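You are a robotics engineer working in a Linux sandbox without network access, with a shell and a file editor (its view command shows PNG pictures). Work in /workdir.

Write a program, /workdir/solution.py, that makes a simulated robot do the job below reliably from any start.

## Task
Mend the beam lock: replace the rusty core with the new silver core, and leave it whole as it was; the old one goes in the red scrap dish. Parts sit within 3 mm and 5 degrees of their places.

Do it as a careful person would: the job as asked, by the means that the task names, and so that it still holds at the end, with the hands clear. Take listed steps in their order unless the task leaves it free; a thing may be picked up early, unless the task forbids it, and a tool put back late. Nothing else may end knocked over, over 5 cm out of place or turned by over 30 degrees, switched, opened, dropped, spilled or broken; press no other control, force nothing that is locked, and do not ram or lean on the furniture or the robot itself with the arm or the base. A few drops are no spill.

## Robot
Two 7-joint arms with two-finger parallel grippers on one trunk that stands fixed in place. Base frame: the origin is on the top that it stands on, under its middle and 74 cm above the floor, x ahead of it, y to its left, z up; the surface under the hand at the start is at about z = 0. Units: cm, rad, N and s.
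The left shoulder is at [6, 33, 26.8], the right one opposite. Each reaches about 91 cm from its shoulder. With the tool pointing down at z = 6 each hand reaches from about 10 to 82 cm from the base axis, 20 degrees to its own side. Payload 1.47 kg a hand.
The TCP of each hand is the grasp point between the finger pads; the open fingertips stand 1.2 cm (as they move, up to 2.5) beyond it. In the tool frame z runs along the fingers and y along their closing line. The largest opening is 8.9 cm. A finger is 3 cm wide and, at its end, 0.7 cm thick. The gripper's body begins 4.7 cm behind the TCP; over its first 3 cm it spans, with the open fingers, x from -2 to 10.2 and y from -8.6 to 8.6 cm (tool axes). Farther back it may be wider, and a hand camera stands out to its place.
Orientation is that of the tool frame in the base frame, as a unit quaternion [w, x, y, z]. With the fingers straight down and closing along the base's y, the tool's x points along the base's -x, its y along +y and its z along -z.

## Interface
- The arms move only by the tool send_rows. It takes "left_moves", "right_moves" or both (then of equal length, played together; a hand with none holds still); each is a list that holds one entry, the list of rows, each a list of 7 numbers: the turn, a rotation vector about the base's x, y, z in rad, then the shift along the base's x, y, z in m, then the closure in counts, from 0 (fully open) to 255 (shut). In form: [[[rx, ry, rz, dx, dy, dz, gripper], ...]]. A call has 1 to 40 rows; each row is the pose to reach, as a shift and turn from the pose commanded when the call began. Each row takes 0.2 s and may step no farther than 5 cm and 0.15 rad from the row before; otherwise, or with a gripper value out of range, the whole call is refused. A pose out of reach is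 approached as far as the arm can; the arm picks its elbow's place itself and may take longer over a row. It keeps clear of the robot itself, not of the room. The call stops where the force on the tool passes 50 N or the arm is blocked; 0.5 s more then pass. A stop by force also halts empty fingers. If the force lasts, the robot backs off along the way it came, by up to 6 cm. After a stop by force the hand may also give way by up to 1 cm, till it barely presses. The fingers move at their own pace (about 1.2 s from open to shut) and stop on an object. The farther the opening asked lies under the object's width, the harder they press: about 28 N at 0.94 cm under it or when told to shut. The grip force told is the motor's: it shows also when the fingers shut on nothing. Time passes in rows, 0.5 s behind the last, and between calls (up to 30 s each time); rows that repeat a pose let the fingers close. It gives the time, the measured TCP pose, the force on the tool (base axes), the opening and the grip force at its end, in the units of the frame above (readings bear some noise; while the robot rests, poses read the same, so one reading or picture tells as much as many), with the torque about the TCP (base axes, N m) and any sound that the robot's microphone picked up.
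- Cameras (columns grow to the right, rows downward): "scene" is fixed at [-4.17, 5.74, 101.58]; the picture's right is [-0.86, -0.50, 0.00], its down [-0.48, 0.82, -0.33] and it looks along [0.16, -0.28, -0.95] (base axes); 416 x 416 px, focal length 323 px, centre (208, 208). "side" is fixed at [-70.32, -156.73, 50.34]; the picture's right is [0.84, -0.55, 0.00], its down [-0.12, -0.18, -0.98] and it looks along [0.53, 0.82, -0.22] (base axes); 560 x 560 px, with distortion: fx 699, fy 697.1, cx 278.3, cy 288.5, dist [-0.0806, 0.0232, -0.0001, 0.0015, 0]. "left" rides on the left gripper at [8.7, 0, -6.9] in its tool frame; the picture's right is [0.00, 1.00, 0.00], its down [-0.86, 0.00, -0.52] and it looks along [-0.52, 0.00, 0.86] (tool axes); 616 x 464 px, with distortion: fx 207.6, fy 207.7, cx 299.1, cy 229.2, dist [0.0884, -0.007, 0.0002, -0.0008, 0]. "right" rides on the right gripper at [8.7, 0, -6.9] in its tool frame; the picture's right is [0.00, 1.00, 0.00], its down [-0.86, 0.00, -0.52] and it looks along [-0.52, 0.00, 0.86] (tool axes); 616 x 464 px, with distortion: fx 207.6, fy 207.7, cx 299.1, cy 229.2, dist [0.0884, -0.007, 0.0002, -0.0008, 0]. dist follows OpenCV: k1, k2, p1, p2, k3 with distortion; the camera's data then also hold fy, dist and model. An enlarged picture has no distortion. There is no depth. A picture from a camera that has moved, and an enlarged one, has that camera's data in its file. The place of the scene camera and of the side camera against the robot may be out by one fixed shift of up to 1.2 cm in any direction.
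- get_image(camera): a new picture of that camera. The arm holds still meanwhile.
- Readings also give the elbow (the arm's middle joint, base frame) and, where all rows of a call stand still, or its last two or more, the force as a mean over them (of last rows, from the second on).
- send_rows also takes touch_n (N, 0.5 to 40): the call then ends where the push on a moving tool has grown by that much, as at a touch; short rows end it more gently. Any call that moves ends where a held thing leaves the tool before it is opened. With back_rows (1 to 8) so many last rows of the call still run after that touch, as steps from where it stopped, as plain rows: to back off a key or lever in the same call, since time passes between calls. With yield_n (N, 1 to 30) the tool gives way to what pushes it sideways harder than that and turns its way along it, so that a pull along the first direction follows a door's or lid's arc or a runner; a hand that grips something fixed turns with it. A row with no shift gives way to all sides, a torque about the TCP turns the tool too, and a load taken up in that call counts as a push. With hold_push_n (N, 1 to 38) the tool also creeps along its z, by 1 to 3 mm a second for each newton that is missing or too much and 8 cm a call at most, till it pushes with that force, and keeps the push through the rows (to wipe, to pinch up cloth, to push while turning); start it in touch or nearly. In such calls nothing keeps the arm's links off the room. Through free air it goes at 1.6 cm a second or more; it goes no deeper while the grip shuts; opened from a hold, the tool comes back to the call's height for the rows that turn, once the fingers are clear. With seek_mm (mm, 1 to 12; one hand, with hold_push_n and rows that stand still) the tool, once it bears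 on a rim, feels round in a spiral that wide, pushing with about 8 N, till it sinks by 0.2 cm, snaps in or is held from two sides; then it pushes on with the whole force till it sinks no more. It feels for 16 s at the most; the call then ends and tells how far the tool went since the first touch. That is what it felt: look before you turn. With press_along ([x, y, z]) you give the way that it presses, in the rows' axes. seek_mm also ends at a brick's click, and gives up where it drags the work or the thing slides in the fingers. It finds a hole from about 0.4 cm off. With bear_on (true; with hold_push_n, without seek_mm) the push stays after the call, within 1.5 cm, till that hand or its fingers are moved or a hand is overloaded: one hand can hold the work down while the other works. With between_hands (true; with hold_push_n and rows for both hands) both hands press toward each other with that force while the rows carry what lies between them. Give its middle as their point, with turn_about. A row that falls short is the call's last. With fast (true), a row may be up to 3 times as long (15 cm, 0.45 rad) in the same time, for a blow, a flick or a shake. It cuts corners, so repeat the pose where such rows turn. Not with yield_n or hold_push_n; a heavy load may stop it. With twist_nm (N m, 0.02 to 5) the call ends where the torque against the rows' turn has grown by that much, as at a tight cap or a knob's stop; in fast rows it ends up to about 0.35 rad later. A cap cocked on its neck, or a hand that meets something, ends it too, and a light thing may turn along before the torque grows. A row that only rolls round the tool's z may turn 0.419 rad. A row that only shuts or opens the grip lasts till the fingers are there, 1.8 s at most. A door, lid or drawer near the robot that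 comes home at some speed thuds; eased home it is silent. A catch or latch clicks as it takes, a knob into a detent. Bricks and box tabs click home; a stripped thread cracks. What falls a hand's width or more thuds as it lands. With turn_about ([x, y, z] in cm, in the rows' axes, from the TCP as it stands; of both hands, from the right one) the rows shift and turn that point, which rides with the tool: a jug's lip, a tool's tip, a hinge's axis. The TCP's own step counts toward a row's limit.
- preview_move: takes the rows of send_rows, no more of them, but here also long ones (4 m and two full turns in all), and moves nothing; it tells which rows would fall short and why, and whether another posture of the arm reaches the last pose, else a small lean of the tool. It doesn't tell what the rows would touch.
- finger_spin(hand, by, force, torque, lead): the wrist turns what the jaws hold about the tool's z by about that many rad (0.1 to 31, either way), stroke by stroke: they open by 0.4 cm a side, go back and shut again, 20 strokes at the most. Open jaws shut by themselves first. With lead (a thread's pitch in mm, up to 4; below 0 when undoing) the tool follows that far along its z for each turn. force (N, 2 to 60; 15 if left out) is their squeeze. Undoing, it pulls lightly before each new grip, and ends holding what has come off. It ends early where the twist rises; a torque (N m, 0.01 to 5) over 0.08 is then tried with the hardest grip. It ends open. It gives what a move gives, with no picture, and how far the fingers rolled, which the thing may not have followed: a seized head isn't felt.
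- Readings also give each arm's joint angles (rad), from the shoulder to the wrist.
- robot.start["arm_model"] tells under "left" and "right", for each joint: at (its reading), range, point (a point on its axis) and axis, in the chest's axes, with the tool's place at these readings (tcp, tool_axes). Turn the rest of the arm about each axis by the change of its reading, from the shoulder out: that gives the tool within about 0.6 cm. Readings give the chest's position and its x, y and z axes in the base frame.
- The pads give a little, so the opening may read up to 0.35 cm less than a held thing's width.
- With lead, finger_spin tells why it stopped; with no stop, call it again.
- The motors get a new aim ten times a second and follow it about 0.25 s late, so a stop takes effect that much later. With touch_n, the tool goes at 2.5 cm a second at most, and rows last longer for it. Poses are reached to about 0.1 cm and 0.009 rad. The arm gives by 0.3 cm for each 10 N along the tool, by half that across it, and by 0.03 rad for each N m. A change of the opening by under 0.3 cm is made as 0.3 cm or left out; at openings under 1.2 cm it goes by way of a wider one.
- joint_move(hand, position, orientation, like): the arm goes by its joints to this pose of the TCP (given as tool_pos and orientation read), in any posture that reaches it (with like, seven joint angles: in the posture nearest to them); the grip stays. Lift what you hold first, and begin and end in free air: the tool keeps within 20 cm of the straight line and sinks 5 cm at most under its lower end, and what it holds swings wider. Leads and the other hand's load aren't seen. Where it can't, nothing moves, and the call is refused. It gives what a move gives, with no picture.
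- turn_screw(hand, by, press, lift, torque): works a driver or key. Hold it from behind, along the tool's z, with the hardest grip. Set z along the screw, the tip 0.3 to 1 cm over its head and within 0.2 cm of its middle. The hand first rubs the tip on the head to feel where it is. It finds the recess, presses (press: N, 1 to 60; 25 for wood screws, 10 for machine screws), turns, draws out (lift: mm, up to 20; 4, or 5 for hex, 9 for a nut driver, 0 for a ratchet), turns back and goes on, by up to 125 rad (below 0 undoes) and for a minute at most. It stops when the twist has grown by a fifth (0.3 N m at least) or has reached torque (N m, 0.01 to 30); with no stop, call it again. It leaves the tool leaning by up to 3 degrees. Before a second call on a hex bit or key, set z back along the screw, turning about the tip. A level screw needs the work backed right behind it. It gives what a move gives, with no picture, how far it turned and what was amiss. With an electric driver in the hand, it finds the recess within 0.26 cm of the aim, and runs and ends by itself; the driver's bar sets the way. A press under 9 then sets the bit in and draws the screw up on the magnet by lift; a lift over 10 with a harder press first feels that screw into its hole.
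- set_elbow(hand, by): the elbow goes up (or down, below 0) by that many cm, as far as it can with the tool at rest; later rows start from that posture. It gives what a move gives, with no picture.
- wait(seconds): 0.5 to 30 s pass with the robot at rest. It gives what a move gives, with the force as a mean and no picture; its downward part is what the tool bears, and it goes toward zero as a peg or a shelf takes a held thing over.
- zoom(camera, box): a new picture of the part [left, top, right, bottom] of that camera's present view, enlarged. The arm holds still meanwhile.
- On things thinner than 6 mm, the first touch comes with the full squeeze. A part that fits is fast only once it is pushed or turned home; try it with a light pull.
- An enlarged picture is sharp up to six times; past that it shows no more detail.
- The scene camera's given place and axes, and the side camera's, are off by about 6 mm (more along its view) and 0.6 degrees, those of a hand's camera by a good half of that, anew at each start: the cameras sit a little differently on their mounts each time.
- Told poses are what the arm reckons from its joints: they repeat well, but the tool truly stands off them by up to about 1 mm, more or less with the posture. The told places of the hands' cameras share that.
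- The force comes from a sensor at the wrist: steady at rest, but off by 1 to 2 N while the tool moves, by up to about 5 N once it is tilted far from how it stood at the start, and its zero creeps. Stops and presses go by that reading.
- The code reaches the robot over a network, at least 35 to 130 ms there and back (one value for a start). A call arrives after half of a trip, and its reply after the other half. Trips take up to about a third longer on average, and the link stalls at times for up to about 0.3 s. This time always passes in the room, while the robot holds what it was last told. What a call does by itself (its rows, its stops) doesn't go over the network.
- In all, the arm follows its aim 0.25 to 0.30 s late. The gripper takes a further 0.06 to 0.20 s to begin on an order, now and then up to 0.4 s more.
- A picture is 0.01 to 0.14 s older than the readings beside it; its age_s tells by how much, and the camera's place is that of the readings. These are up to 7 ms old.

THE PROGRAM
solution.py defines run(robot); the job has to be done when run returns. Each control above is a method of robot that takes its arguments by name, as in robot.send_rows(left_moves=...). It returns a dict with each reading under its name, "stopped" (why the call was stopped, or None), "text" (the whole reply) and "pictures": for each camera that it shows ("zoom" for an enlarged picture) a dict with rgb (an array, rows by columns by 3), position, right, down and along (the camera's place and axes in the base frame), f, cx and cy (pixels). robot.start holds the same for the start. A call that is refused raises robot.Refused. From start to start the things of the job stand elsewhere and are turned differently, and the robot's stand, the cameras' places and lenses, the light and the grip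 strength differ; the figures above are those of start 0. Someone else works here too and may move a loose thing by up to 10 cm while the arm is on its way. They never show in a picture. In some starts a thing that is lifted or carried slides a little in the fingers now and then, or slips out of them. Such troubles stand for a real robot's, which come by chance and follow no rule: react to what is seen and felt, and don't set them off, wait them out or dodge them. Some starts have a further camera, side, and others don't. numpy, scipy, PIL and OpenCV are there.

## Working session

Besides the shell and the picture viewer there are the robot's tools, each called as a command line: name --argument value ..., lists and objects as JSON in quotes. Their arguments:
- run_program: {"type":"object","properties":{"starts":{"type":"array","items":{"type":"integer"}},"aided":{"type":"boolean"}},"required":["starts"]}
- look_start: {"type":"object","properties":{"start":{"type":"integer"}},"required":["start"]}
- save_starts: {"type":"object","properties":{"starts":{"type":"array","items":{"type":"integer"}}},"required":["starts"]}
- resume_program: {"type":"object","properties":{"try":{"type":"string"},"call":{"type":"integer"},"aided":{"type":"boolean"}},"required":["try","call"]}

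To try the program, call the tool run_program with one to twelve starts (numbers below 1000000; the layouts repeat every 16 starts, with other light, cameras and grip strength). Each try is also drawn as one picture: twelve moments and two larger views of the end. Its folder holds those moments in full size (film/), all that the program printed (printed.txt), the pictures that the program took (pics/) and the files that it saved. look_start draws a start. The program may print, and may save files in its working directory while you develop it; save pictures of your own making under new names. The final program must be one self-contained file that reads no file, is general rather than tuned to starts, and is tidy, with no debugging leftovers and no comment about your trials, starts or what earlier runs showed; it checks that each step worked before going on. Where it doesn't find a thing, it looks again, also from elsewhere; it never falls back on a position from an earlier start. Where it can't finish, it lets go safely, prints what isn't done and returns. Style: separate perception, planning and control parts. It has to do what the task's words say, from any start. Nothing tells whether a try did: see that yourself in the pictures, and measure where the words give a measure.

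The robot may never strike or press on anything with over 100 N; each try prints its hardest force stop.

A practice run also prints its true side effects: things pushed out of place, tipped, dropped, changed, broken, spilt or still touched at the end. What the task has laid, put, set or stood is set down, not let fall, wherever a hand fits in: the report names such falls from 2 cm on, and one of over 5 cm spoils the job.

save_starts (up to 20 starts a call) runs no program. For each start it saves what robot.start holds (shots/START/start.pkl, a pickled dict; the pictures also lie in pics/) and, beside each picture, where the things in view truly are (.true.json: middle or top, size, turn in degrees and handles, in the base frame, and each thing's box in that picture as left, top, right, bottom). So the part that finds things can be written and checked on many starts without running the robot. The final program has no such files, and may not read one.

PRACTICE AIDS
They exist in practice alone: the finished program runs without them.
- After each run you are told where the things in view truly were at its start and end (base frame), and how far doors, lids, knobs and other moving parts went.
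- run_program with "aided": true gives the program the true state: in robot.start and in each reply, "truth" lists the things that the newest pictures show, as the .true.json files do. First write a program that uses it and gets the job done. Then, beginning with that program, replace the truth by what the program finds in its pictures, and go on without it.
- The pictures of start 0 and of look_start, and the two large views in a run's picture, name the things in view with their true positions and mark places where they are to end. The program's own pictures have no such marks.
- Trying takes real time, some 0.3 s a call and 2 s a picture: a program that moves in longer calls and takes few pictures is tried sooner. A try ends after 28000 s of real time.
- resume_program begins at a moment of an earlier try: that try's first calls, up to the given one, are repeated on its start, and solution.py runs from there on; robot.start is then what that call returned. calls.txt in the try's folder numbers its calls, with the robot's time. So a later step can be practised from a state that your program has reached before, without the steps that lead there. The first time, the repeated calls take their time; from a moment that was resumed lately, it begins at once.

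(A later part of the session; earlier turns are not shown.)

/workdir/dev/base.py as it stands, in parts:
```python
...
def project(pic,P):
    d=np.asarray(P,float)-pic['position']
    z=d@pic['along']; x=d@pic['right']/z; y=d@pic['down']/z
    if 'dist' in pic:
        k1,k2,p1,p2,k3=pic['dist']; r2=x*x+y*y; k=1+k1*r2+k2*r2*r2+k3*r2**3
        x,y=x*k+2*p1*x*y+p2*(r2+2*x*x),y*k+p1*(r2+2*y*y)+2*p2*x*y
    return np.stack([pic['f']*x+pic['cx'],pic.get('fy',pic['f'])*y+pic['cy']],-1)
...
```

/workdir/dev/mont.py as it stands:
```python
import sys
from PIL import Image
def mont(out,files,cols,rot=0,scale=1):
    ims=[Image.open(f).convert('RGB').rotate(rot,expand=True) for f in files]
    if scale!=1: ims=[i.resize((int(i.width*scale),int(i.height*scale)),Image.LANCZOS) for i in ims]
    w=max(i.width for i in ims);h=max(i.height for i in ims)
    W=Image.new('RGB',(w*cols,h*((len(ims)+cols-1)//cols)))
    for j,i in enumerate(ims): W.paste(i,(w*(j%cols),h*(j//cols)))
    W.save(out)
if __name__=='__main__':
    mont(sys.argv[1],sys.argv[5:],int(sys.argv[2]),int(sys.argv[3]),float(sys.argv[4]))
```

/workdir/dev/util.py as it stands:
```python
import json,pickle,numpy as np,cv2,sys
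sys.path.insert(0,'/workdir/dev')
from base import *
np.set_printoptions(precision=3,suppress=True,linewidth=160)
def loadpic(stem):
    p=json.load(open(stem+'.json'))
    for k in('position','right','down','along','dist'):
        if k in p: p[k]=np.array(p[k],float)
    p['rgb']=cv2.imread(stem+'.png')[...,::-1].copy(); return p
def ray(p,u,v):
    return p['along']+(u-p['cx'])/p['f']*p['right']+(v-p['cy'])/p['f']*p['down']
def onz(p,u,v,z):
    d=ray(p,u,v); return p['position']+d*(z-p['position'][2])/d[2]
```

run_program --starts '[16,32,48,64,80,96,112,128]' --aided true

```text
start 16: the program ran to its end; ended at 89 s after 65 calls; force stops 0; side effects: none; picture: runs/013_start16/film.png
truly, at the start (base frame, cm): carrier beam middle [23.3, -23.7, 4.2], turned -94.0 degrees; new silver core middle [19.4, 15.7, 0.9], turned 140.0 degrees; retaining plate middle [23.3, -23.7, 8.1], turned -94.0 degrees; ring pin middle [26.1, -23.9, 8.5], turned -94.0 degrees; blue key middle [23.3, -23.7, 8.8], turned -94.0 degrees; rusty core middle [23.3, -23.7, 6.9], turned -94.0 degrees; scrap dish top [15.0, -55.0, 0.4], turned -97.0 degrees; beam lock leaflet middle [45.4, -29.0, 13.3], turned -102.0 degrees; red scrap dish middle [15.0, -55.0, 1.5], turned -97.0 degrees; core stand middle [19.2, 6.6, 1.2], turned -100.0 degrees; green t-shirt middle [31.3, -84.7, 4.1], its own corners (two of the hem, then the upper outer ends) [[44.4, -84.8, 0.3], [29.7, -87.1, 0.2], [40.9, -74.2, 0.1], [39.8, -91.4, 0.1]], the middle of its top edge [18.2, -82.1, 0.8], 13% lying open
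truly, at the end (base frame, cm): carrier beam middle [23.3, -23.6, 4.2], turned -94.0 degrees; new silver core middle [19.4, 15.7, 0.9], turned 140.0 degrees; retaining plate middle [31.1, 8.0, 0.4], turned -94.0 degrees; ring pin middle [21.6, 2.7, 3.2], turned -100.0 degrees; blue key middle [16.6, 3.4, 3.5], turned -100.0 degrees; rusty core middle [17.8, 10.2, 2.5], turned -100.0 degrees; scrap dish top [15.0, -55.0, 0.4], turned -97.0 degrees; core stand middle [19.2, 6.6, 1.2], turned -100.0 degrees; green t-shirt middle [31.3, -84.7, 4.1], its own corners (two of the hem, then the upper outer ends) [[44.4, -84.8, 0.3], [29.7, -87.1, 0.2], [40.9, -74.2, 0.1], [39.8, -91.4, 0.1]], the middle of its top edge [18.2, -82.1, 0.8], 13% lying open; red scrap dish middle [15.0, -55.0, 1.5], turned -97.0 degrees
blue key [23.3, -23.7, 8.8] -94.0
   blue key grip [-0.  -0.   2.9] 0 0.6 12.9
   force 27.6
   blue key out [-0.  -0.   2.9] 0 0.6 15.6
   blue key carried [-0.  -0.   2.9] 0 0.6 18.7
   blue key down [0.  0.  2.9] 0 0.6 22.9
ring pin [26.1, -23.9, 8.5] -94.0
   ring pin grip [ 0.1 -0.1  2.9] 0 0.24 31.7
   force 25.4
   ring pin out [ 0.  -0.   2.8] 0 0.24 34.3
   ring pin carried [-0.  -0.   2.9] 0 0.24 37.4
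   ring pin down [0.1 0.  3. ] 0 0.24 41.8
retaining plate [23.3, -23.7, 8.1] -94.0
   resync [-0.04 -0.01 -0.03] [ 0.5  0.1 -0.4]
   retaining plate grip [0.  0.  2.2] 0 3.4 52.2
   force 28.1
   retaining plate out [ 0.1 -0.   2.2] 0 3.4 54.8
   retaining plate carried [ 0.  -0.1  2.1] 0 3.4 58.5
   retaining plate down [0.1 0.  2.1] 0 3.4 65.4
rusty core [23.3, -23.6, 6.9] -94.0
   rusty core grip [-0.1 -0.   3.4] 0 1.48 75.3
   force 27.9
   rusty core out [-0.  -0.   3.4] 0 1.48 78.0
   rusty core carried [-0.   0.   3.4] 0 1.48 81.5
   rusty core down [-0.1 -0.   3.4] 0 1.48 86.0
[19.4, 15.7, 0.9]

start 32: the program ran to its end; ended at 89 s after 64 calls; force stops 0; side effects: none; picture: runs/013_start32/film.png
truly, at the start (base frame, cm): carrier beam middle [23.3, -23.7, 4.2], turned -94.0 degrees; new silver core middle [19.4, 15.7, 0.9], turned 140.0 degrees; retaining plate middle [23.3, -23.7, 8.1], turned -94.0 degrees; ring pin middle [26.1, -23.9, 8.5], turned -94.0 degrees; blue key middle [23.3, -23.7, 8.8], turned -94.0 degrees; rusty core middle [23.3, -23.7, 6.9], turned -94.0 degrees; scrap dish top [15.0, -55.0, 0.4], turned -97.0 degrees; beam lock leaflet middle [45.4, -29.0, 13.3], turned -102.0 degrees; red scrap dish middle [15.0, -55.0, 1.5], turned -97.0 degrees; core stand middle [19.2, 6.6, 1.2], turned -100.0 degrees
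truly, at the end (base frame, cm): carrier beam middle [23.3, -23.7, 4.2], turned -94.0 degrees; new silver core middle [19.4, 15.7, 0.9], turned 140.0 degrees; retaining plate middle [30.9, 8.0, 0.4], turned -94.0 degrees; ring pin middle [21.5, 2.6, 3.2], turned -100.0 degrees; blue key middle [16.6, 3.5, 3.5], turned -100.0 degrees; rusty core middle [17.7, 10.2, 2.5], turned -101.0 degrees; scrap dish top [15.0, -55.0, 0.4], turned -97.0 degrees; core stand middle [19.2, 6.6, 1.2], turned -100.0 degrees; green t-shirt middle [31.3, -84.7, 4.1], its own corners (two of the hem, then the upper outer ends) [[44.4, -84.8, 0.3], [29.7, -87.1, 0.2], [40.9, -74.2, 0.1], [39.8, -91.4, 0.1]], the middle of its top edge [18.2, -82.1, 0.8], 13% lying open; red scrap dish middle [15.0, -55.0, 1.5], turned -97.0 degrees
truly, parts that move: brown carton back bottom flap turns from 90 (shut) to 0 (open) degrees: 0 at the start, 0 to 0 on the way, 0 at the end; brown carton right bottom flap turns from 90 (shut) to 0 (open) degrees: -0 at the start, -0 to -0 on the way, -0 at the end; brown carton left bottom flap turns from 90 (shut) to 0 (open) degrees: 0 at the start, 0 to 0 on the way, 0 at the end; brown carton front bottom flap turns from 90 (shut) to 0 (open) degrees: 0 at the start, 0 to 0 on the way, 0 at the end
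blue key [23.3, -23.7, 8.8] -94.0
   blue key grip [ 0.  -0.   2.9] 0 0.6 12.7
   force 27.0
   blue key out [ 0.  -0.1  2.9] 0 0.6 15.4
   blue key carried [-0.   0.   2.9] 0 0.6 18.5
   blue key down [ 0.  -0.   2.9] 0 0.6 22.7
ring pin [26.1, -23.9, 8.5] -94.0
   ring pin grip [ 0.1 -0.   2.9] 0 0.23 31.5
   force 24.8
   ring pin out [ 0.1 -0.   2.9] 0 0.23 34.1
   ring pin carried [ 0.1 -0.   2.9] 0 0.23 37.2
   ring pin down [0.1 0.  2.9] 0 0.23 41.7
retaining plate [23.3, -23.7, 8.1] -94.0
   retaining plate grip [-0.   0.   2.2] 0 3.41 51.5
   force 28.0
   retaining plate out [0.  0.  2.2] 0 3.41 54.1
   retaining plate carried [-0.1 -0.   2.2] 0 3.41 57.8
   retaining plate down [-0.1 -0.   2.1] 0 3.41 64.6
rusty core [23.3, -23.7, 6.9] -94.0
   rusty core grip [ 0.  -0.   3.4] 0 1.48 74.8
   force 28.2
   rusty core out [-0.1 -0.1  3.4] 1 1.48 77.6
   rusty core carried [ 0.  -0.   3.4] 1 1.48 81.4
   rusty core down [-0.  -0.   3.4] 0 1.48 86.0
[19.4, 15.7, 0.9]

start 48: the program ran to its end; ended at 87 s after 64 calls; force stops 0; side effects: none; picture: runs/013_start48/film.png
truly, at the start (base frame, cm): carrier beam middle [23.3, -23.7, 4.2], turned -94.0 degrees; new silver core middle [19.4, 15.7, 0.9], turned 140.0 degrees; retaining plate middle [23.3, -23.7, 8.1], turned -94.0 degrees; ring pin middle [26.1, -23.9, 8.5], turned -94.0 degrees; blue key middle [23.3, -23.7, 8.8], turned -94.0 degrees; rusty core middle [23.3, -23.7, 6.9], turned -94.0 degrees; scrap dish top [15.0, -55.0, 0.4], turned -97.0 degrees; beam lock leaflet middle [45.4, -29.0, 13.3], turned -102.0 degrees; red scrap dish middle [15.0, -55.0, 1.5], turned -97.0 degrees; core stand middle [19.2, 6.6, 1.2], turned -100.0 degrees
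truly, at the end (base frame, cm): carrier beam middle [23.3, -23.7, 4.2], turned -94.0 degrees; new silver core middle [19.4, 15.7, 0.9], turned 140.0 degrees; retaining plate middle [31.0, 7.2, 0.4], turned -95.0 degrees; ring pin middle [21.4, 2.9, 3.2], turned -100.0 degrees; blue key middle [16.5, 3.6, 3.5], turned -100.0 degrees; rusty core middle [17.7, 10.2, 2.5], turned -110.0 degrees; scrap dish top [15.0, -55.0, 0.4], turned -97.0 degrees; core stand middle [19.2, 6.6, 1.2], turned -100.0 degrees; green t-shirt middle [31.3, -84.7, 4.1], its own corners (two of the hem, then the upper outer ends) [[44.4, -84.8, 0.3], [29.7, -87.1, 0.2], [40.9, -74.2, 0.1], [39.8, -91.4, 0.1]], the middle of its top edge [18.2, -82.1, 0.8], 13% lying open; red scrap dish middle [15.0, -55.0, 1.5], turned -97.0 degrees
truly, parts that move: brown carton back bottom flap turns from 90 (shut) to 0 (open) degrees: 0 at the start, 0 to 0 on the way, 0 at the end; brown carton right bottom flap turns from 90 (shut) to 0 (open) degrees: -0 at the start, -0 to -0 on the way, -0 at the end; brown carton left bottom flap turns from 90 (shut) to 0 (open) degrees: 0 at the start, 0 to 0 on the way, 0 at the end; brown carton front bottom flap turns from 90 (shut) to 0 (open) degrees: 0 at the start, 0 to 0 on the way, 0 at the end
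blue key [23.3, -23.7, 8.8] -94.0
   blue key grip [0.  0.  2.9] 0 0.59 12.5
   force 26.7
   blue key out [0.1 0.  2.9] 0 0.59 15.2
   blue key carried [-0.   0.   2.9] 0 0.59 18.2
   blue key down [-0.  -0.   2.9] 0 0.59 22.5
ring pin [26.1, -23.9, 8.5] -94.0
   ring pin grip [0.1 0.  2.9] 0 0.24 31.3
   force 24.8
   ring pin out [0.1 0.  2.9] 0 0.24 34.0
   ring pin carried [ 0.1 -0.   2.9] 0 0.24 37.1
   ring pin down [0.  0.1 2.9] 0 0.24 41.5
retaining plate [23.3, -23.7, 8.1] -94.0
   retaining plate grip [-0.   0.   2.1] 0 3.41 51.1
   force 27.8
   retaining plate out [-0.  -0.   2.2] 0 3.41 53.8
   retaining plate carried [-0.1  0.1  2.1] 0 3.41 57.5
   retaining plate down [0.  0.8 3.7] 0 0.0 62.8
rusty core [23.3, -23.7, 6.9] -94.0
   rusty core grip [0.  0.  3.4] 0 1.47 73.1
   force 28.4
   rusty core out [ 0.  -0.   3.4] 0 1.47 75.8
   rusty core carried [-0.   0.   3.5] 1 1.47 79.5
   rusty core down [-0.   0.1  3.4] 1 1.47 84.1
[19.4, 15.7, 0.9]

start 64: the program ran to its end; ended at 92 s after 64 calls; force stops 0; side effects: none; picture: runs/013_start64/film.png
truly, at the start (base frame, cm): carrier beam middle [23.3, -23.7, 4.2], turned -94.0 degrees; new silver core middle [19.4, 15.7, 0.9], turned 140.0 degrees; retaining plate middle [23.3, -23.7, 8.1], turned -94.0 degrees; ring pin middle [26.1, -23.9, 8.5], turned -94.0 degrees; blue key middle [23.3, -23.7, 8.8], turned -94.0 degrees; rusty core middle [23.3, -23.7, 6.9], turned -94.0 degrees; scrap dish top [15.0, -55.0, 0.4], turned -97.0 degrees; beam lock leaflet middle [45.4, -29.0, 13.3], turned -102.0 degrees; red scrap dish middle [15.0, -55.0, 1.5], turned -97.0 degrees; core stand middle [19.2, 6.6, 1.2], turned -100.0 degrees; green t-shirt middle [31.3, -84.7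, 4.1], its own corners (two of the hem, then the upper outer ends) [[44.4, -84.8, 0.3], [29.7, -87.1, 0.2], [40.9, -74.2, 0.1], [39.8, -91.4, 0.1]], the middle of its top edge [18.2, -82.1, 0.8], 13% lying open
truly, at the end (base frame, cm): carrier beam middle [23.3, -23.6, 4.2], turned -94.0 degrees; new silver core middle [19.4, 15.7, 0.9], turned 140.0 degrees; retaining plate middle [31.0, 8.0, 0.4], turned -94.0 degrees; ring pin middle [21.5, 2.7, 3.2], turned -100.0 degrees; blue key middle [16.6, 3.5, 3.5], turned -100.0 degrees; rusty core middle [17.8, 10.2, 2.5], turned -100.0 degrees; scrap dish top [15.0, -55.0, 0.4], turned -97.0 degrees; core stand middle [19.2, 6.6, 1.2], turned -100.0 degrees; green t-shirt middle [31.3, -84.7, 4.1], its own corners (two of the hem, then the upper outer ends) [[44.4, -84.8, 0.3], [29.7, -87.1, 0.2], [40.9, -74.2, 0.1], [39.8, -91.4, 0.1]], the middle of its top edge [18.2, -82.1, 0.8], 13% lying open; red scrap dish middle [15.0, -55.0, 1.5], turned -97.0 degrees
blue key [23.3, -23.7, 8.8] -94.0
   blue key grip [0.  0.  2.9] 0 0.6 12.8
   force 27.0
   blue key out [ 0.  -0.   2.9] 0 0.6 15.6
   blue key carried [ 0. -0.  3.] 0 0.6 18.8
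   blue key down [ 0.1 -0.   3. ] 0 0.6 23.1
ring pin [26.1, -23.9, 8.5] -94.0
   ring pin grip [0.1 0.  2.9] 0 0.24 32.1
   force 24.2
   ring pin out [-0.  -0.   2.9] 0 0.24 34.8
   ring pin carried [-0.  -0.   2.8] 0 0.24 38.0
   ring pin down [-0.   0.   2.9] 0 0.24 42.5
retaining plate [23.3, -23.7, 8.1] -94.0
   retaining plate grip [0.  0.1 2.1] 0 3.4 52.5
   force 27.7
   retaining plate out [-0.   0.   2.2] 0 3.4 55.3
   retaining plate carried [0.  0.  2.2] 0 3.4 58.9
   retaining plate down [0.  0.  2.1] 0 3.4 65.8
rusty core [23.3, -23.6, 6.9] -94.0
   rusty core grip [-0.1  0.   3.4] 0 1.48 76.2
   force 28.0
   rusty core out [-0.1  0.1  3.5] 1 1.48 78.9
   rusty core carried [-0.1  0.   3.5] 1 1.48 83.3
   rusty core down [-0.1  0.1  3.5] 1 1.48 88.0
[19.4, 15.7, 0.9]

start 80: the program ran to its end; ended at 86 s after 64 calls; force stops 0; side effects: none; picture: runs/013_start80/film.png
truly, at the start (base frame, cm): carrier beam middle [23.3, -23.7, 4.2], turned -94.0 degrees; new silver core middle [19.4, 15.8, 0.9], turned 140.0 degrees; retaining plate middle [23.3, -23.7, 8.1], turned -94.0 degrees; ring pin middle [26.1, -23.8, 8.5], turned -94.0 degrees; blue key middle [23.3, -23.7, 8.8], turned -94.0 degrees; rusty core middle [23.3, -23.7, 6.9], turned -94.0 degrees; scrap dish top [15.0, -55.0, 0.4], turned -97.0 degrees; beam lock leaflet middle [45.4, -29.0, 13.3], turned -102.0 degrees; core stand middle [19.2, 6.6, 1.2], turned -100.0 degrees; red scrap dish middle [15.0, -55.0, 1.5], turned -97.0 degrees
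truly, at the end (base frame, cm): carrier beam middle [23.3, -23.6, 4.2], turned -94.0 degrees; new silver core middle [19.4, 15.8, 0.9], turned 140.0 degrees; retaining plate middle [31.0, 8.0, 0.4], turned -94.0 degrees; ring pin middle [21.6, 2.8, 3.2], turned -100.0 degrees; blue key middle [16.6, 4.0, 3.5], turned -100.0 degrees; rusty core middle [17.7, 10.2, 2.5], turned -101.0 degrees; scrap dish top [15.0, -55.0, 0.4], turned -97.0 degrees; core stand middle [19.1, 6.7, 1.2], turned -100.0 degrees; green t-shirt middle [31.3, -84.7, 4.1], its own corners (two of the hem, then the upper outer ends) [[44.4, -84.8, 0.3], [29.7, -87.1, 0.2], [41.0, -74.2, 0.1], [39.8, -91.4, 0.1]], the middle of its top edge [18.3, -82.1, 0.8], 13% lying open; red scrap dish middle [15.0, -55.0, 1.5], turned -97.0 degrees
blue key [23.3, -23.7, 8.8] -94.0
   blue key grip [ 0.  -0.   2.9] 1 0.6 11.2
   force 26.6
   blue key out [0.  0.1 2.9] 0 0.6 13.8
   blue key carried [-0.1 -0.   2.8] 0 0.6 16.8
   blue key down [-0.1 -0.   2.9] 0 0.6 21.1
ring pin [26.1, -23.8, 8.5] -94.0
   ring pin grip [-0.   0.   2.9] 0 0.23 29.7
   force 24.8
   ring pin out [-0.   0.1  2.8] 0 0.23 32.4
   ring pin carried [-0.  -0.   2.8] 0 0.23 35.2
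   ring pin down [0.1 0.  2.9] 0 0.23 39.7
retaining plate [23.3, -23.7, 8.1] -94.0
   retaining plate grip [-0.   0.   2.2] 0 3.41 49.1
   force 27.9
   retaining plate out [-0.1  0.   2.1] 0 3.41 51.8
   retaining plate carried [-0.   0.   2.2] 0 3.41 55.4
   retaining plate down [-0.   0.   2.1] 0 3.41 62.2
rusty core [23.3, -23.6, 6.9] -94.0
   rusty core grip [-0.  -0.   3.5] 0 1.48 72.0
   force 27.5
   rusty core out [ 0.  -0.   3.5] 1 1.48 74.7
   rusty core carried [0.  0.  3.5] 1 1.48 78.2
   rusty core down [-0.1  0.   3.5] 1 1.48 82.7
[19.4, 15.8, 0.9]

start 96: the program ran to its end; ended at 87 s after 64 calls; force stops 0; side effects: none; picture: runs/013_start96/film.png
truly, at the start (base frame, cm): carrier beam middle [23.3, -23.7, 4.2], turned -94.0 degrees; new silver core middle [19.4, 15.7, 0.9], turned 140.0 degrees; retaining plate middle [23.3, -23.7, 8.1], turned -94.0 degrees; ring pin middle [26.1, -23.9, 8.5], turned -94.0 degrees; blue key middle [23.3, -23.7, 8.8], turned -94.0 degrees; rusty core middle [23.3, -23.7, 6.9], turned -94.0 degrees; scrap dish top [15.0, -55.0, 0.4], turned -97.0 degrees; beam lock leaflet middle [45.4, -29.0, 13.3], turned -102.0 degrees; red scrap dish middle [15.0, -55.0, 1.5], turned -97.0 degrees; core stand middle [19.2, 6.6, 1.2], turned -100.0 degrees; green t-shirt middle [31.3, -84.7, 4.1], its own corners (two of the hem, then the upper outer ends) [[44.4, -84.8, 0.3], [29.7, -87.1, 0.2], [40.9, -74.2, 0.1], [39.8, -91.4, 0.1]], the middle of its top edge [18.2, -82.1, 0.8], 13% lying open
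truly, at the end (base frame, cm): carrier beam middle [23.3, -23.6, 4.2], turned -94.0 degrees; new silver core middle [19.4, 15.7, 0.9], turned 140.0 degrees; retaining plate middle [31.0, 8.0, 0.4], turned -94.0 degrees; ring pin middle [21.6, 2.8, 3.2], turned -100.0 degrees; blue key middle [16.7, 3.6, 3.5], turned -100.0 degrees; rusty core middle [17.7, 10.2, 2.5], turned -99.0 degrees; scrap dish top [15.0, -55.0, 0.4], turned -97.0 degrees; core stand middle [19.1, 6.6, 1.2], turned -100.0 degrees; green t-shirt middle [31.3, -84.7, 4.1], its own corners (two of the hem, then the upper outer ends) [[44.4, -84.8, 0.3], [29.7, -87.1, 0.2], [40.9, -74.2, 0.1], [39.8, -91.4, 0.1]], the middle of its top edge [18.2, -82.1, 0.8], 13% lying open; red scrap dish middle [15.0, -55.0, 1.5], turned -97.0 degrees
blue key [23.3, -23.7, 8.8] -94.0
   blue key grip [-0.   0.   2.9] 0 0.59 11.8
   force 27.1
   blue key out [-0.  -0.   2.8] 0 0.59 14.5
   blue key carried [-0.1  0.   3.2] 1 0.59 17.7
   blue key down [-0.   0.   3.1] 1 0.59 21.8
ring pin [26.1, -23.9, 8.5] -94.0
   ring pin grip [ 0.1 -0.   2.9] 0 0.25 30.5
   force 25.1
   ring pin out [ 0.1 -0.   2.8] 0 0.25 33.2
   ring pin carried [ 0.  -0.   2.8] 0 0.25 36.3
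   ring pin down [0.1 0.  2.9] 0 0.25 40.7
retaining plate [23.3, -23.7, 8.1] -94.0
   retaining plate grip [0.1 0.  2.2] 0 3.41 50.4
   force 28.5
   retaining plate out [0.1 0.  2.1] 0 3.41 53.1
   retaining plate carried [0.1 0.1 2.2] 0 3.41 56.7
   retaining plate down [0.  0.  2.1] 0 3.41 63.6
rusty core [23.3, -23.6, 6.9] -94.0
   rusty core grip [-0.  -0.   3.4] 0 1.49 73.5
   force 27.6
   rusty core out [-0.1  0.1  3.4] 2 1.49 76.1
   rusty core carried [-0.1  0.   3.3] 2 1.49 79.6
   rusty core down [-0.1  0.   3.4] 2 1.49 84.2
[19.4, 15.7, 0.9]

start 112: the program ran to its end; ended at 91 s after 64 calls; force stops 0; side effects: none; picture: runs/013_start112/film.png
truly, at the start (base frame, cm): carrier beam middle [23.3, -23.7, 4.2], turned -94.0 degrees; new silver core middle [19.4, 15.7, 0.9], turned 140.0 degrees; retaining plate middle [23.3, -23.7, 8.1], turned -94.0 degrees; ring pin middle [26.1, -23.9, 8.5], turned -94.0 degrees; blue key middle [23.3, -23.7, 8.8], turned -94.0 degrees; rusty core middle [23.3, -23.7, 6.9], turned -94.0 degrees; scrap dish top [15.0, -55.0, 0.4], turned -97.0 degrees; beam lock leaflet middle [45.4, -29.0, 13.3], turned -102.0 degrees; core stand middle [19.2, 6.6, 1.2], turned -100.0 degrees; red scrap dish middle [15.0, -55.0, 1.5], turned -97.0 degrees
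truly, at the end (base frame, cm): carrier beam middle [23.3, -23.6, 4.2], turned -94.0 degrees; new silver core middle [19.4, 15.7, 0.9], turned 140.0 degrees; retaining plate middle [31.0, 8.1, 0.4], turned -94.0 degrees; ring pin middle [21.7, 2.8, 3.2], turned -100.0 degrees; blue key middle [16.4, 3.7, 3.5], turned -100.0 degrees; rusty core middle [17.8, 10.2, 2.5], turned -100.0 degrees; scrap dish top [15.0, -55.0, 0.4], turned -97.0 degrees; core stand middle [19.2, 6.6, 1.2], turned -100.0 degrees; green t-shirt middle [31.3, -84.7, 4.1], its own corners (two of the hem, then the upper outer ends) [[44.4, -84.8, 0.3], [29.7, -87.1, 0.2], [40.9, -74.2, 0.1], [39.8, -91.4, 0.1]], the middle of its top edge [18.2, -82.1, 0.8], 13% lying open; red scrap dish middle [15.0, -55.0, 1.5], turned -97.0 degrees
blue key [23.3, -23.7, 8.8] -94.0
   blue key grip [ 0.  -0.   2.9] 0 0.6 13.6
   force 27.2
   blue key out [ 0.1 -0.1  2.9] 0 0.6 16.3
   blue key carried [-0.1 -0.   2.9] 0 0.6 19.7
   blue key down [ 0.  -0.1  2.9] 0 0.6 24.0
ring pin [26.1, -23.9, 8.5] -94.0
   ring pin grip [ 0.1 -0.1  2.9] 0 0.23 32.9
   force 24.3
   ring pin out [ 0.1 -0.   2.9] 0 0.23 35.6
   ring pin carried [ 0.  -0.1  2.9] 0 0.23 38.6
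   ring pin down [-0.  -0.1  2.9] 0 0.23 43.1
retaining plate [23.3, -23.7, 8.1] -94.0
   retaining plate grip [0.  0.  2.2] 0 3.41 53.6
   force 28.0
   retaining plate out [-0.1  0.   2.2] 0 3.41 56.3
   retaining plate carried [ 0.  -0.   2.2] 0 3.41 59.8
   retaining plate down [-0.  -0.1  2.1] 0 3.41 66.8
rusty core [23.3, -23.6, 6.9] -94.0
   rusty core grip [-0.1 -0.1  3.4] 0 1.48 76.9
   force 27.6
   rusty core out [-0.  -0.   3.4] 1 1.48 79.6
   rusty core carried [-0.1 -0.1  3.4] 2 1.48 83.3
   rusty core down [-0.1 -0.1  3.4] 1 1.48 87.9
[19.4, 15.7, 0.9]

start 128: the program ran to its end; ended at 89 s after 64 calls; force stops 0; side effects: none; picture: runs/013_start128/film.png
truly, at the start (base frame, cm): carrier beam middle [23.3, -23.7, 4.2], turned -94.0 degrees; new silver core middle [19.4, 15.8, 0.9], turned 140.0 degrees; retaining plate middle [23.3, -23.7, 8.1], turned -94.0 degrees; ring pin middle [26.1, -23.8, 8.5], turned -94.0 degrees; blue key middle [23.3, -23.7, 8.8], turned -94.0 degrees; rusty core middle [23.3, -23.7, 6.9], turned -94.0 degrees; scrap dish top [15.0, -55.0, 0.4], turned -97.0 degrees; beam lock leaflet middle [45.4, -29.0, 13.3], turned -102.0 degrees; red scrap dish middle [15.0, -55.0, 1.5], turned -97.0 degrees; core stand middle [19.2, 6.6, 1.2], turned -100.0 degrees; green t-shirt middle [31.3, -84.7, 4.1], its own corners (two of the hem, then the upper outer ends) [[44.4, -84.8, 0.3], [29.7, -87.1, 0.2], [41.0, -74.2, 0.1], [39.8, -91.4, 0.1]], the middle of its top edge [18.3, -82.1, 0.8], 13% lying open
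truly, at the end (base frame, cm): carrier beam middle [23.3, -23.6, 4.2], turned -94.0 degrees; new silver core middle [19.4, 15.8, 0.9], turned 140.0 degrees; retaining plate middle [31.0, 8.0, 0.4], turned -93.0 degrees; ring pin middle [21.3, 2.8, 3.2], turned -100.0 degrees; blue key middle [16.7, 3.9, 3.5], turned -100.0 degrees; rusty core middle [17.8, 10.2, 2.5], turned -101.0 degrees; scrap dish top [15.0, -55.0, 0.4], turned -97.0 degrees; core stand middle [19.2, 6.6, 1.2], turned -100.0 degrees; green t-shirt middle [31.3, -84.7, 4.1], its own corners (two of the hem, then the upper outer ends) [[44.4, -84.8, 0.3], [29.7, -87.1, 0.2], [41.0, -74.2, 0.1], [39.8, -91.4, 0.1]], the middle of its top edge [18.3, -82.1, 0.8], 13% lying open; red scrap dish middle [15.0, -55.0, 1.5], turned -97.0 degrees
blue key [23.3, -23.7, 8.8] -94.0
   blue key grip [0.  0.  2.9] 0 0.59 13.0
   force 26.6
   blue key out [-0.  -0.   2.9] 0 0.59 15.7
   blue key carried [0.1 0.  2.9] 0 0.59 18.8
   blue key down [ 0.  -0.   2.9] 0 0.59 23.0
ring pin [26.1, -23.8, 8.5] -94.0
   ring pin grip [-0.1  0.   2.9] 0 0.24 31.8
   force 25.2
   ring pin out [-0.   0.   2.9] 0 0.24 34.5
   ring pin carried [-0.   0.1  2.8] 0 0.24 37.6
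   ring pin down [ 0.  -0.   2.9] 0 0.24 42.0
retaining plate [23.3, -23.7, 8.1] -94.0
   retaining plate grip [0.  0.1 2.1] 0 3.41 51.9
   force 28.2
   retaining plate out [0.  0.1 2.1] 0 3.41 54.6
   retaining plate carried [0.1 0.  2.1] 0 3.41 58.1
   retaining plate down [-0.  -0.   2.1] 0 3.41 65.0
rusty core [23.3, -23.6, 6.9] -94.0
   rusty core grip [0.  0.  3.5] 0 1.47 75.0
   force 27.6
   rusty core out [-0.   0.   3.5] 1 1.47 77.7
   rusty core carried [-0.  -0.   3.5] 1 1.47 81.2
   rusty core down [0.  0.  3.5] 1 1.47 85.9
[19.4, 15.8, 0.9]
```

```bash
cd /workdir; ls runs/013_start48 runs/013_start48/film runs/013_start48/pics | head -50 | tr '\n' ' '; python dev/mont.py dev/m.png 3 0 1 shots/4/pics/000_left.png shots/4/pics/000_right.png shots/4/pics/000_scene.png shots/9/pics/000_left.png shots/9/pics/000_right.png shots/9/pics/000_scene.png; ls shots/*/pics/000_side.png
```

```text
runs/013_start48: calls.txt film film.png log.pkl pics printed.txt solution.py  runs/013_start48/film: 00_0s.png 01_7s.png 02_18s.png 03_24s.png 04_31s.png 05_43s.png 06_49s.png 07_63s.png 08_70s.png 09_76s.png 10_87s.png 11_87s.png  runs/013_start48/pics: 000_left.json 000_left.png 000_right.json 000_right.png 000_scene.json 000_scene.png 000_side.json 000_side.png 006_left.json 006_left.png 010_left.json 010_left.png 012_left.json 012_left.png 016_left.json 016_left.png 019_left.json 019_left.png 024_left.json 024_left.png 028_left.json 028_left.png 030_left.json 030_left.png 034_left.json 034_left.png shots/0/pics/000_side.png
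shots/1/pics/000_side.png
shots/10/pics/000_side.png
shots/11/pics/000_side.png
shots/12/pics/000_side.png
shots/13/pics/000_side.png
shots/14/pics/000_side.png
shots/15/pics/000_side.png
shots/2/pics/000_side.png
shots/3/pics/000_side.png
shots/4/pics/000_side.png
shots/5/pics/000_side.png
shots/6/pics/000_side.png
shots/7/pics/000_side.png
shots/8/pics/000_side.png
shots/9/pics/000_side.png
```

View /workdir/dev/m.png

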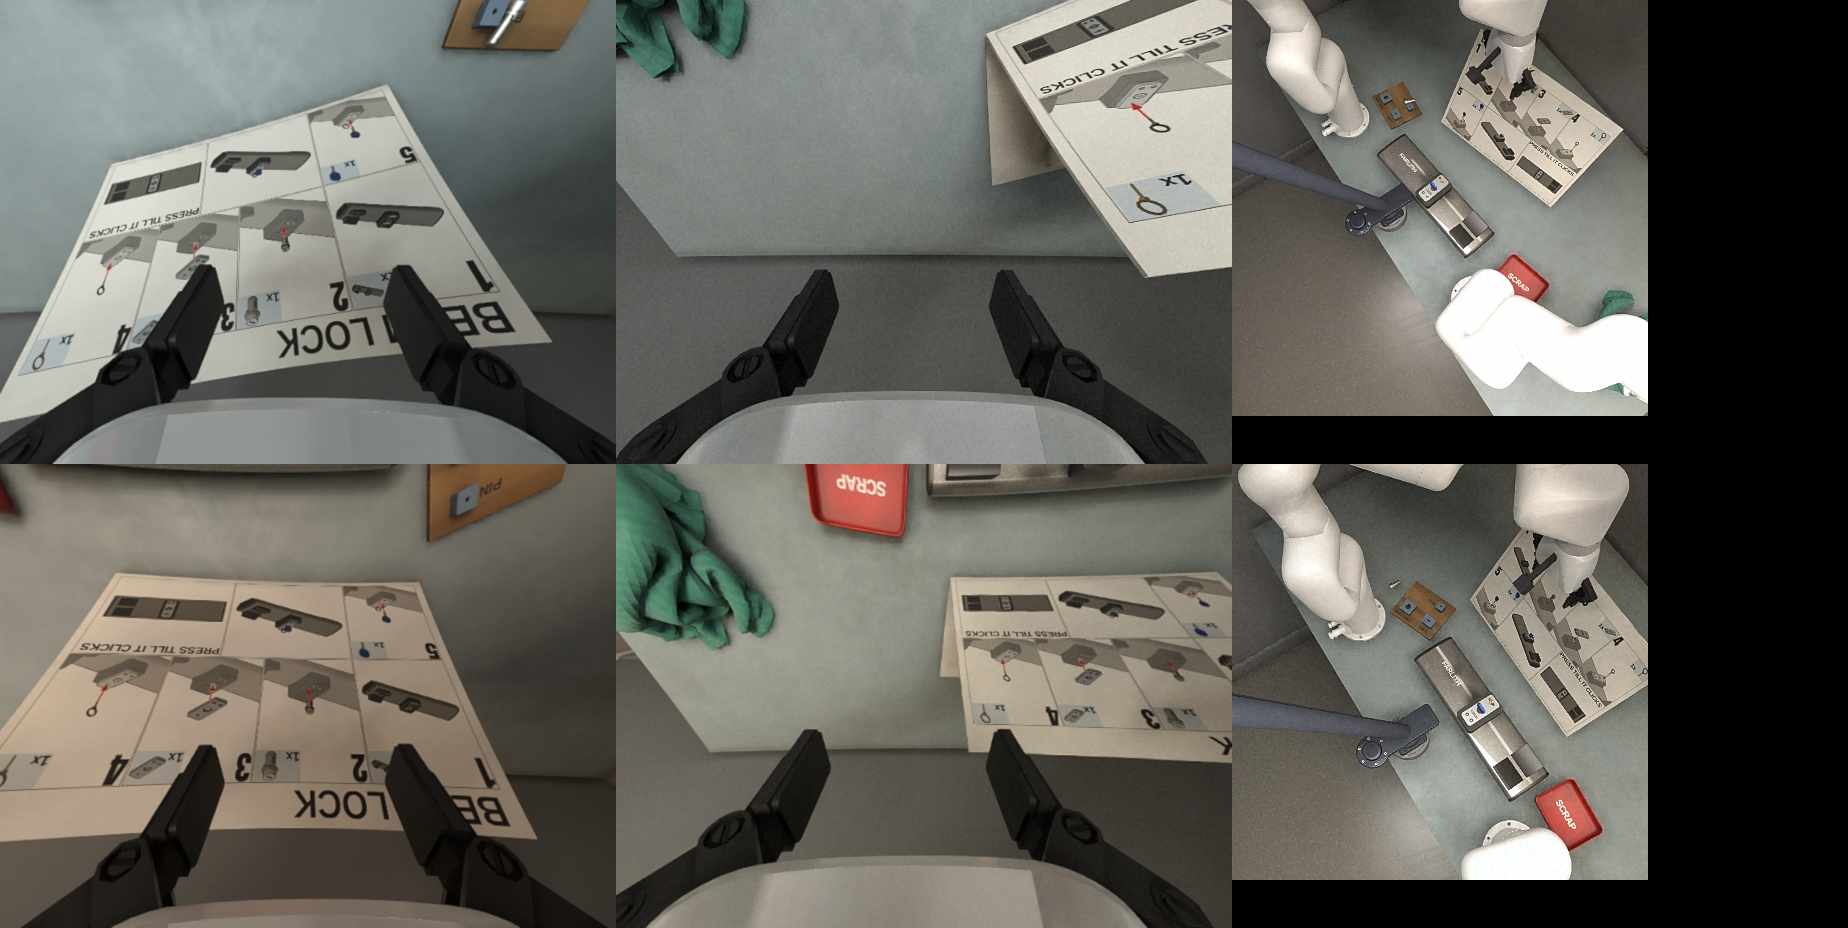

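```bash
cd /workdir; python - <<'E'
import sys; sys.path.insert(0,'dev')
from util import *
ims=[]
for i in (4,9,14,1,15,6):
    p=loadpic(f'shots/{i}/pics/000_side'); print(i,p['position'])
    u,v=project(p,[12,0,12]); im=p['rgb']
    c=cv2.getRectSubPix(im,(300,230),(float(u),float(v)))
    ims.append(cv2.resize(c,None,fx=2,fy=2,interpolation=cv2.INTER_CUBIC))
cv2.imwrite('dev/m.png',np.vstack([np.hstack(ims[:3]),np.hstack(ims[3:])])[...,::-1])
E
```

```text
4 [ 12.87 -92.03  44.31]
9 [ -41.9  -104.1   131.94]
14 [ -46.49 -100.18  131.48]
1 [-29.69 -45.74  62.84]
15 [-44.75 -64.69 102.88]
6 [  33.45 -117.48   65.28]
```

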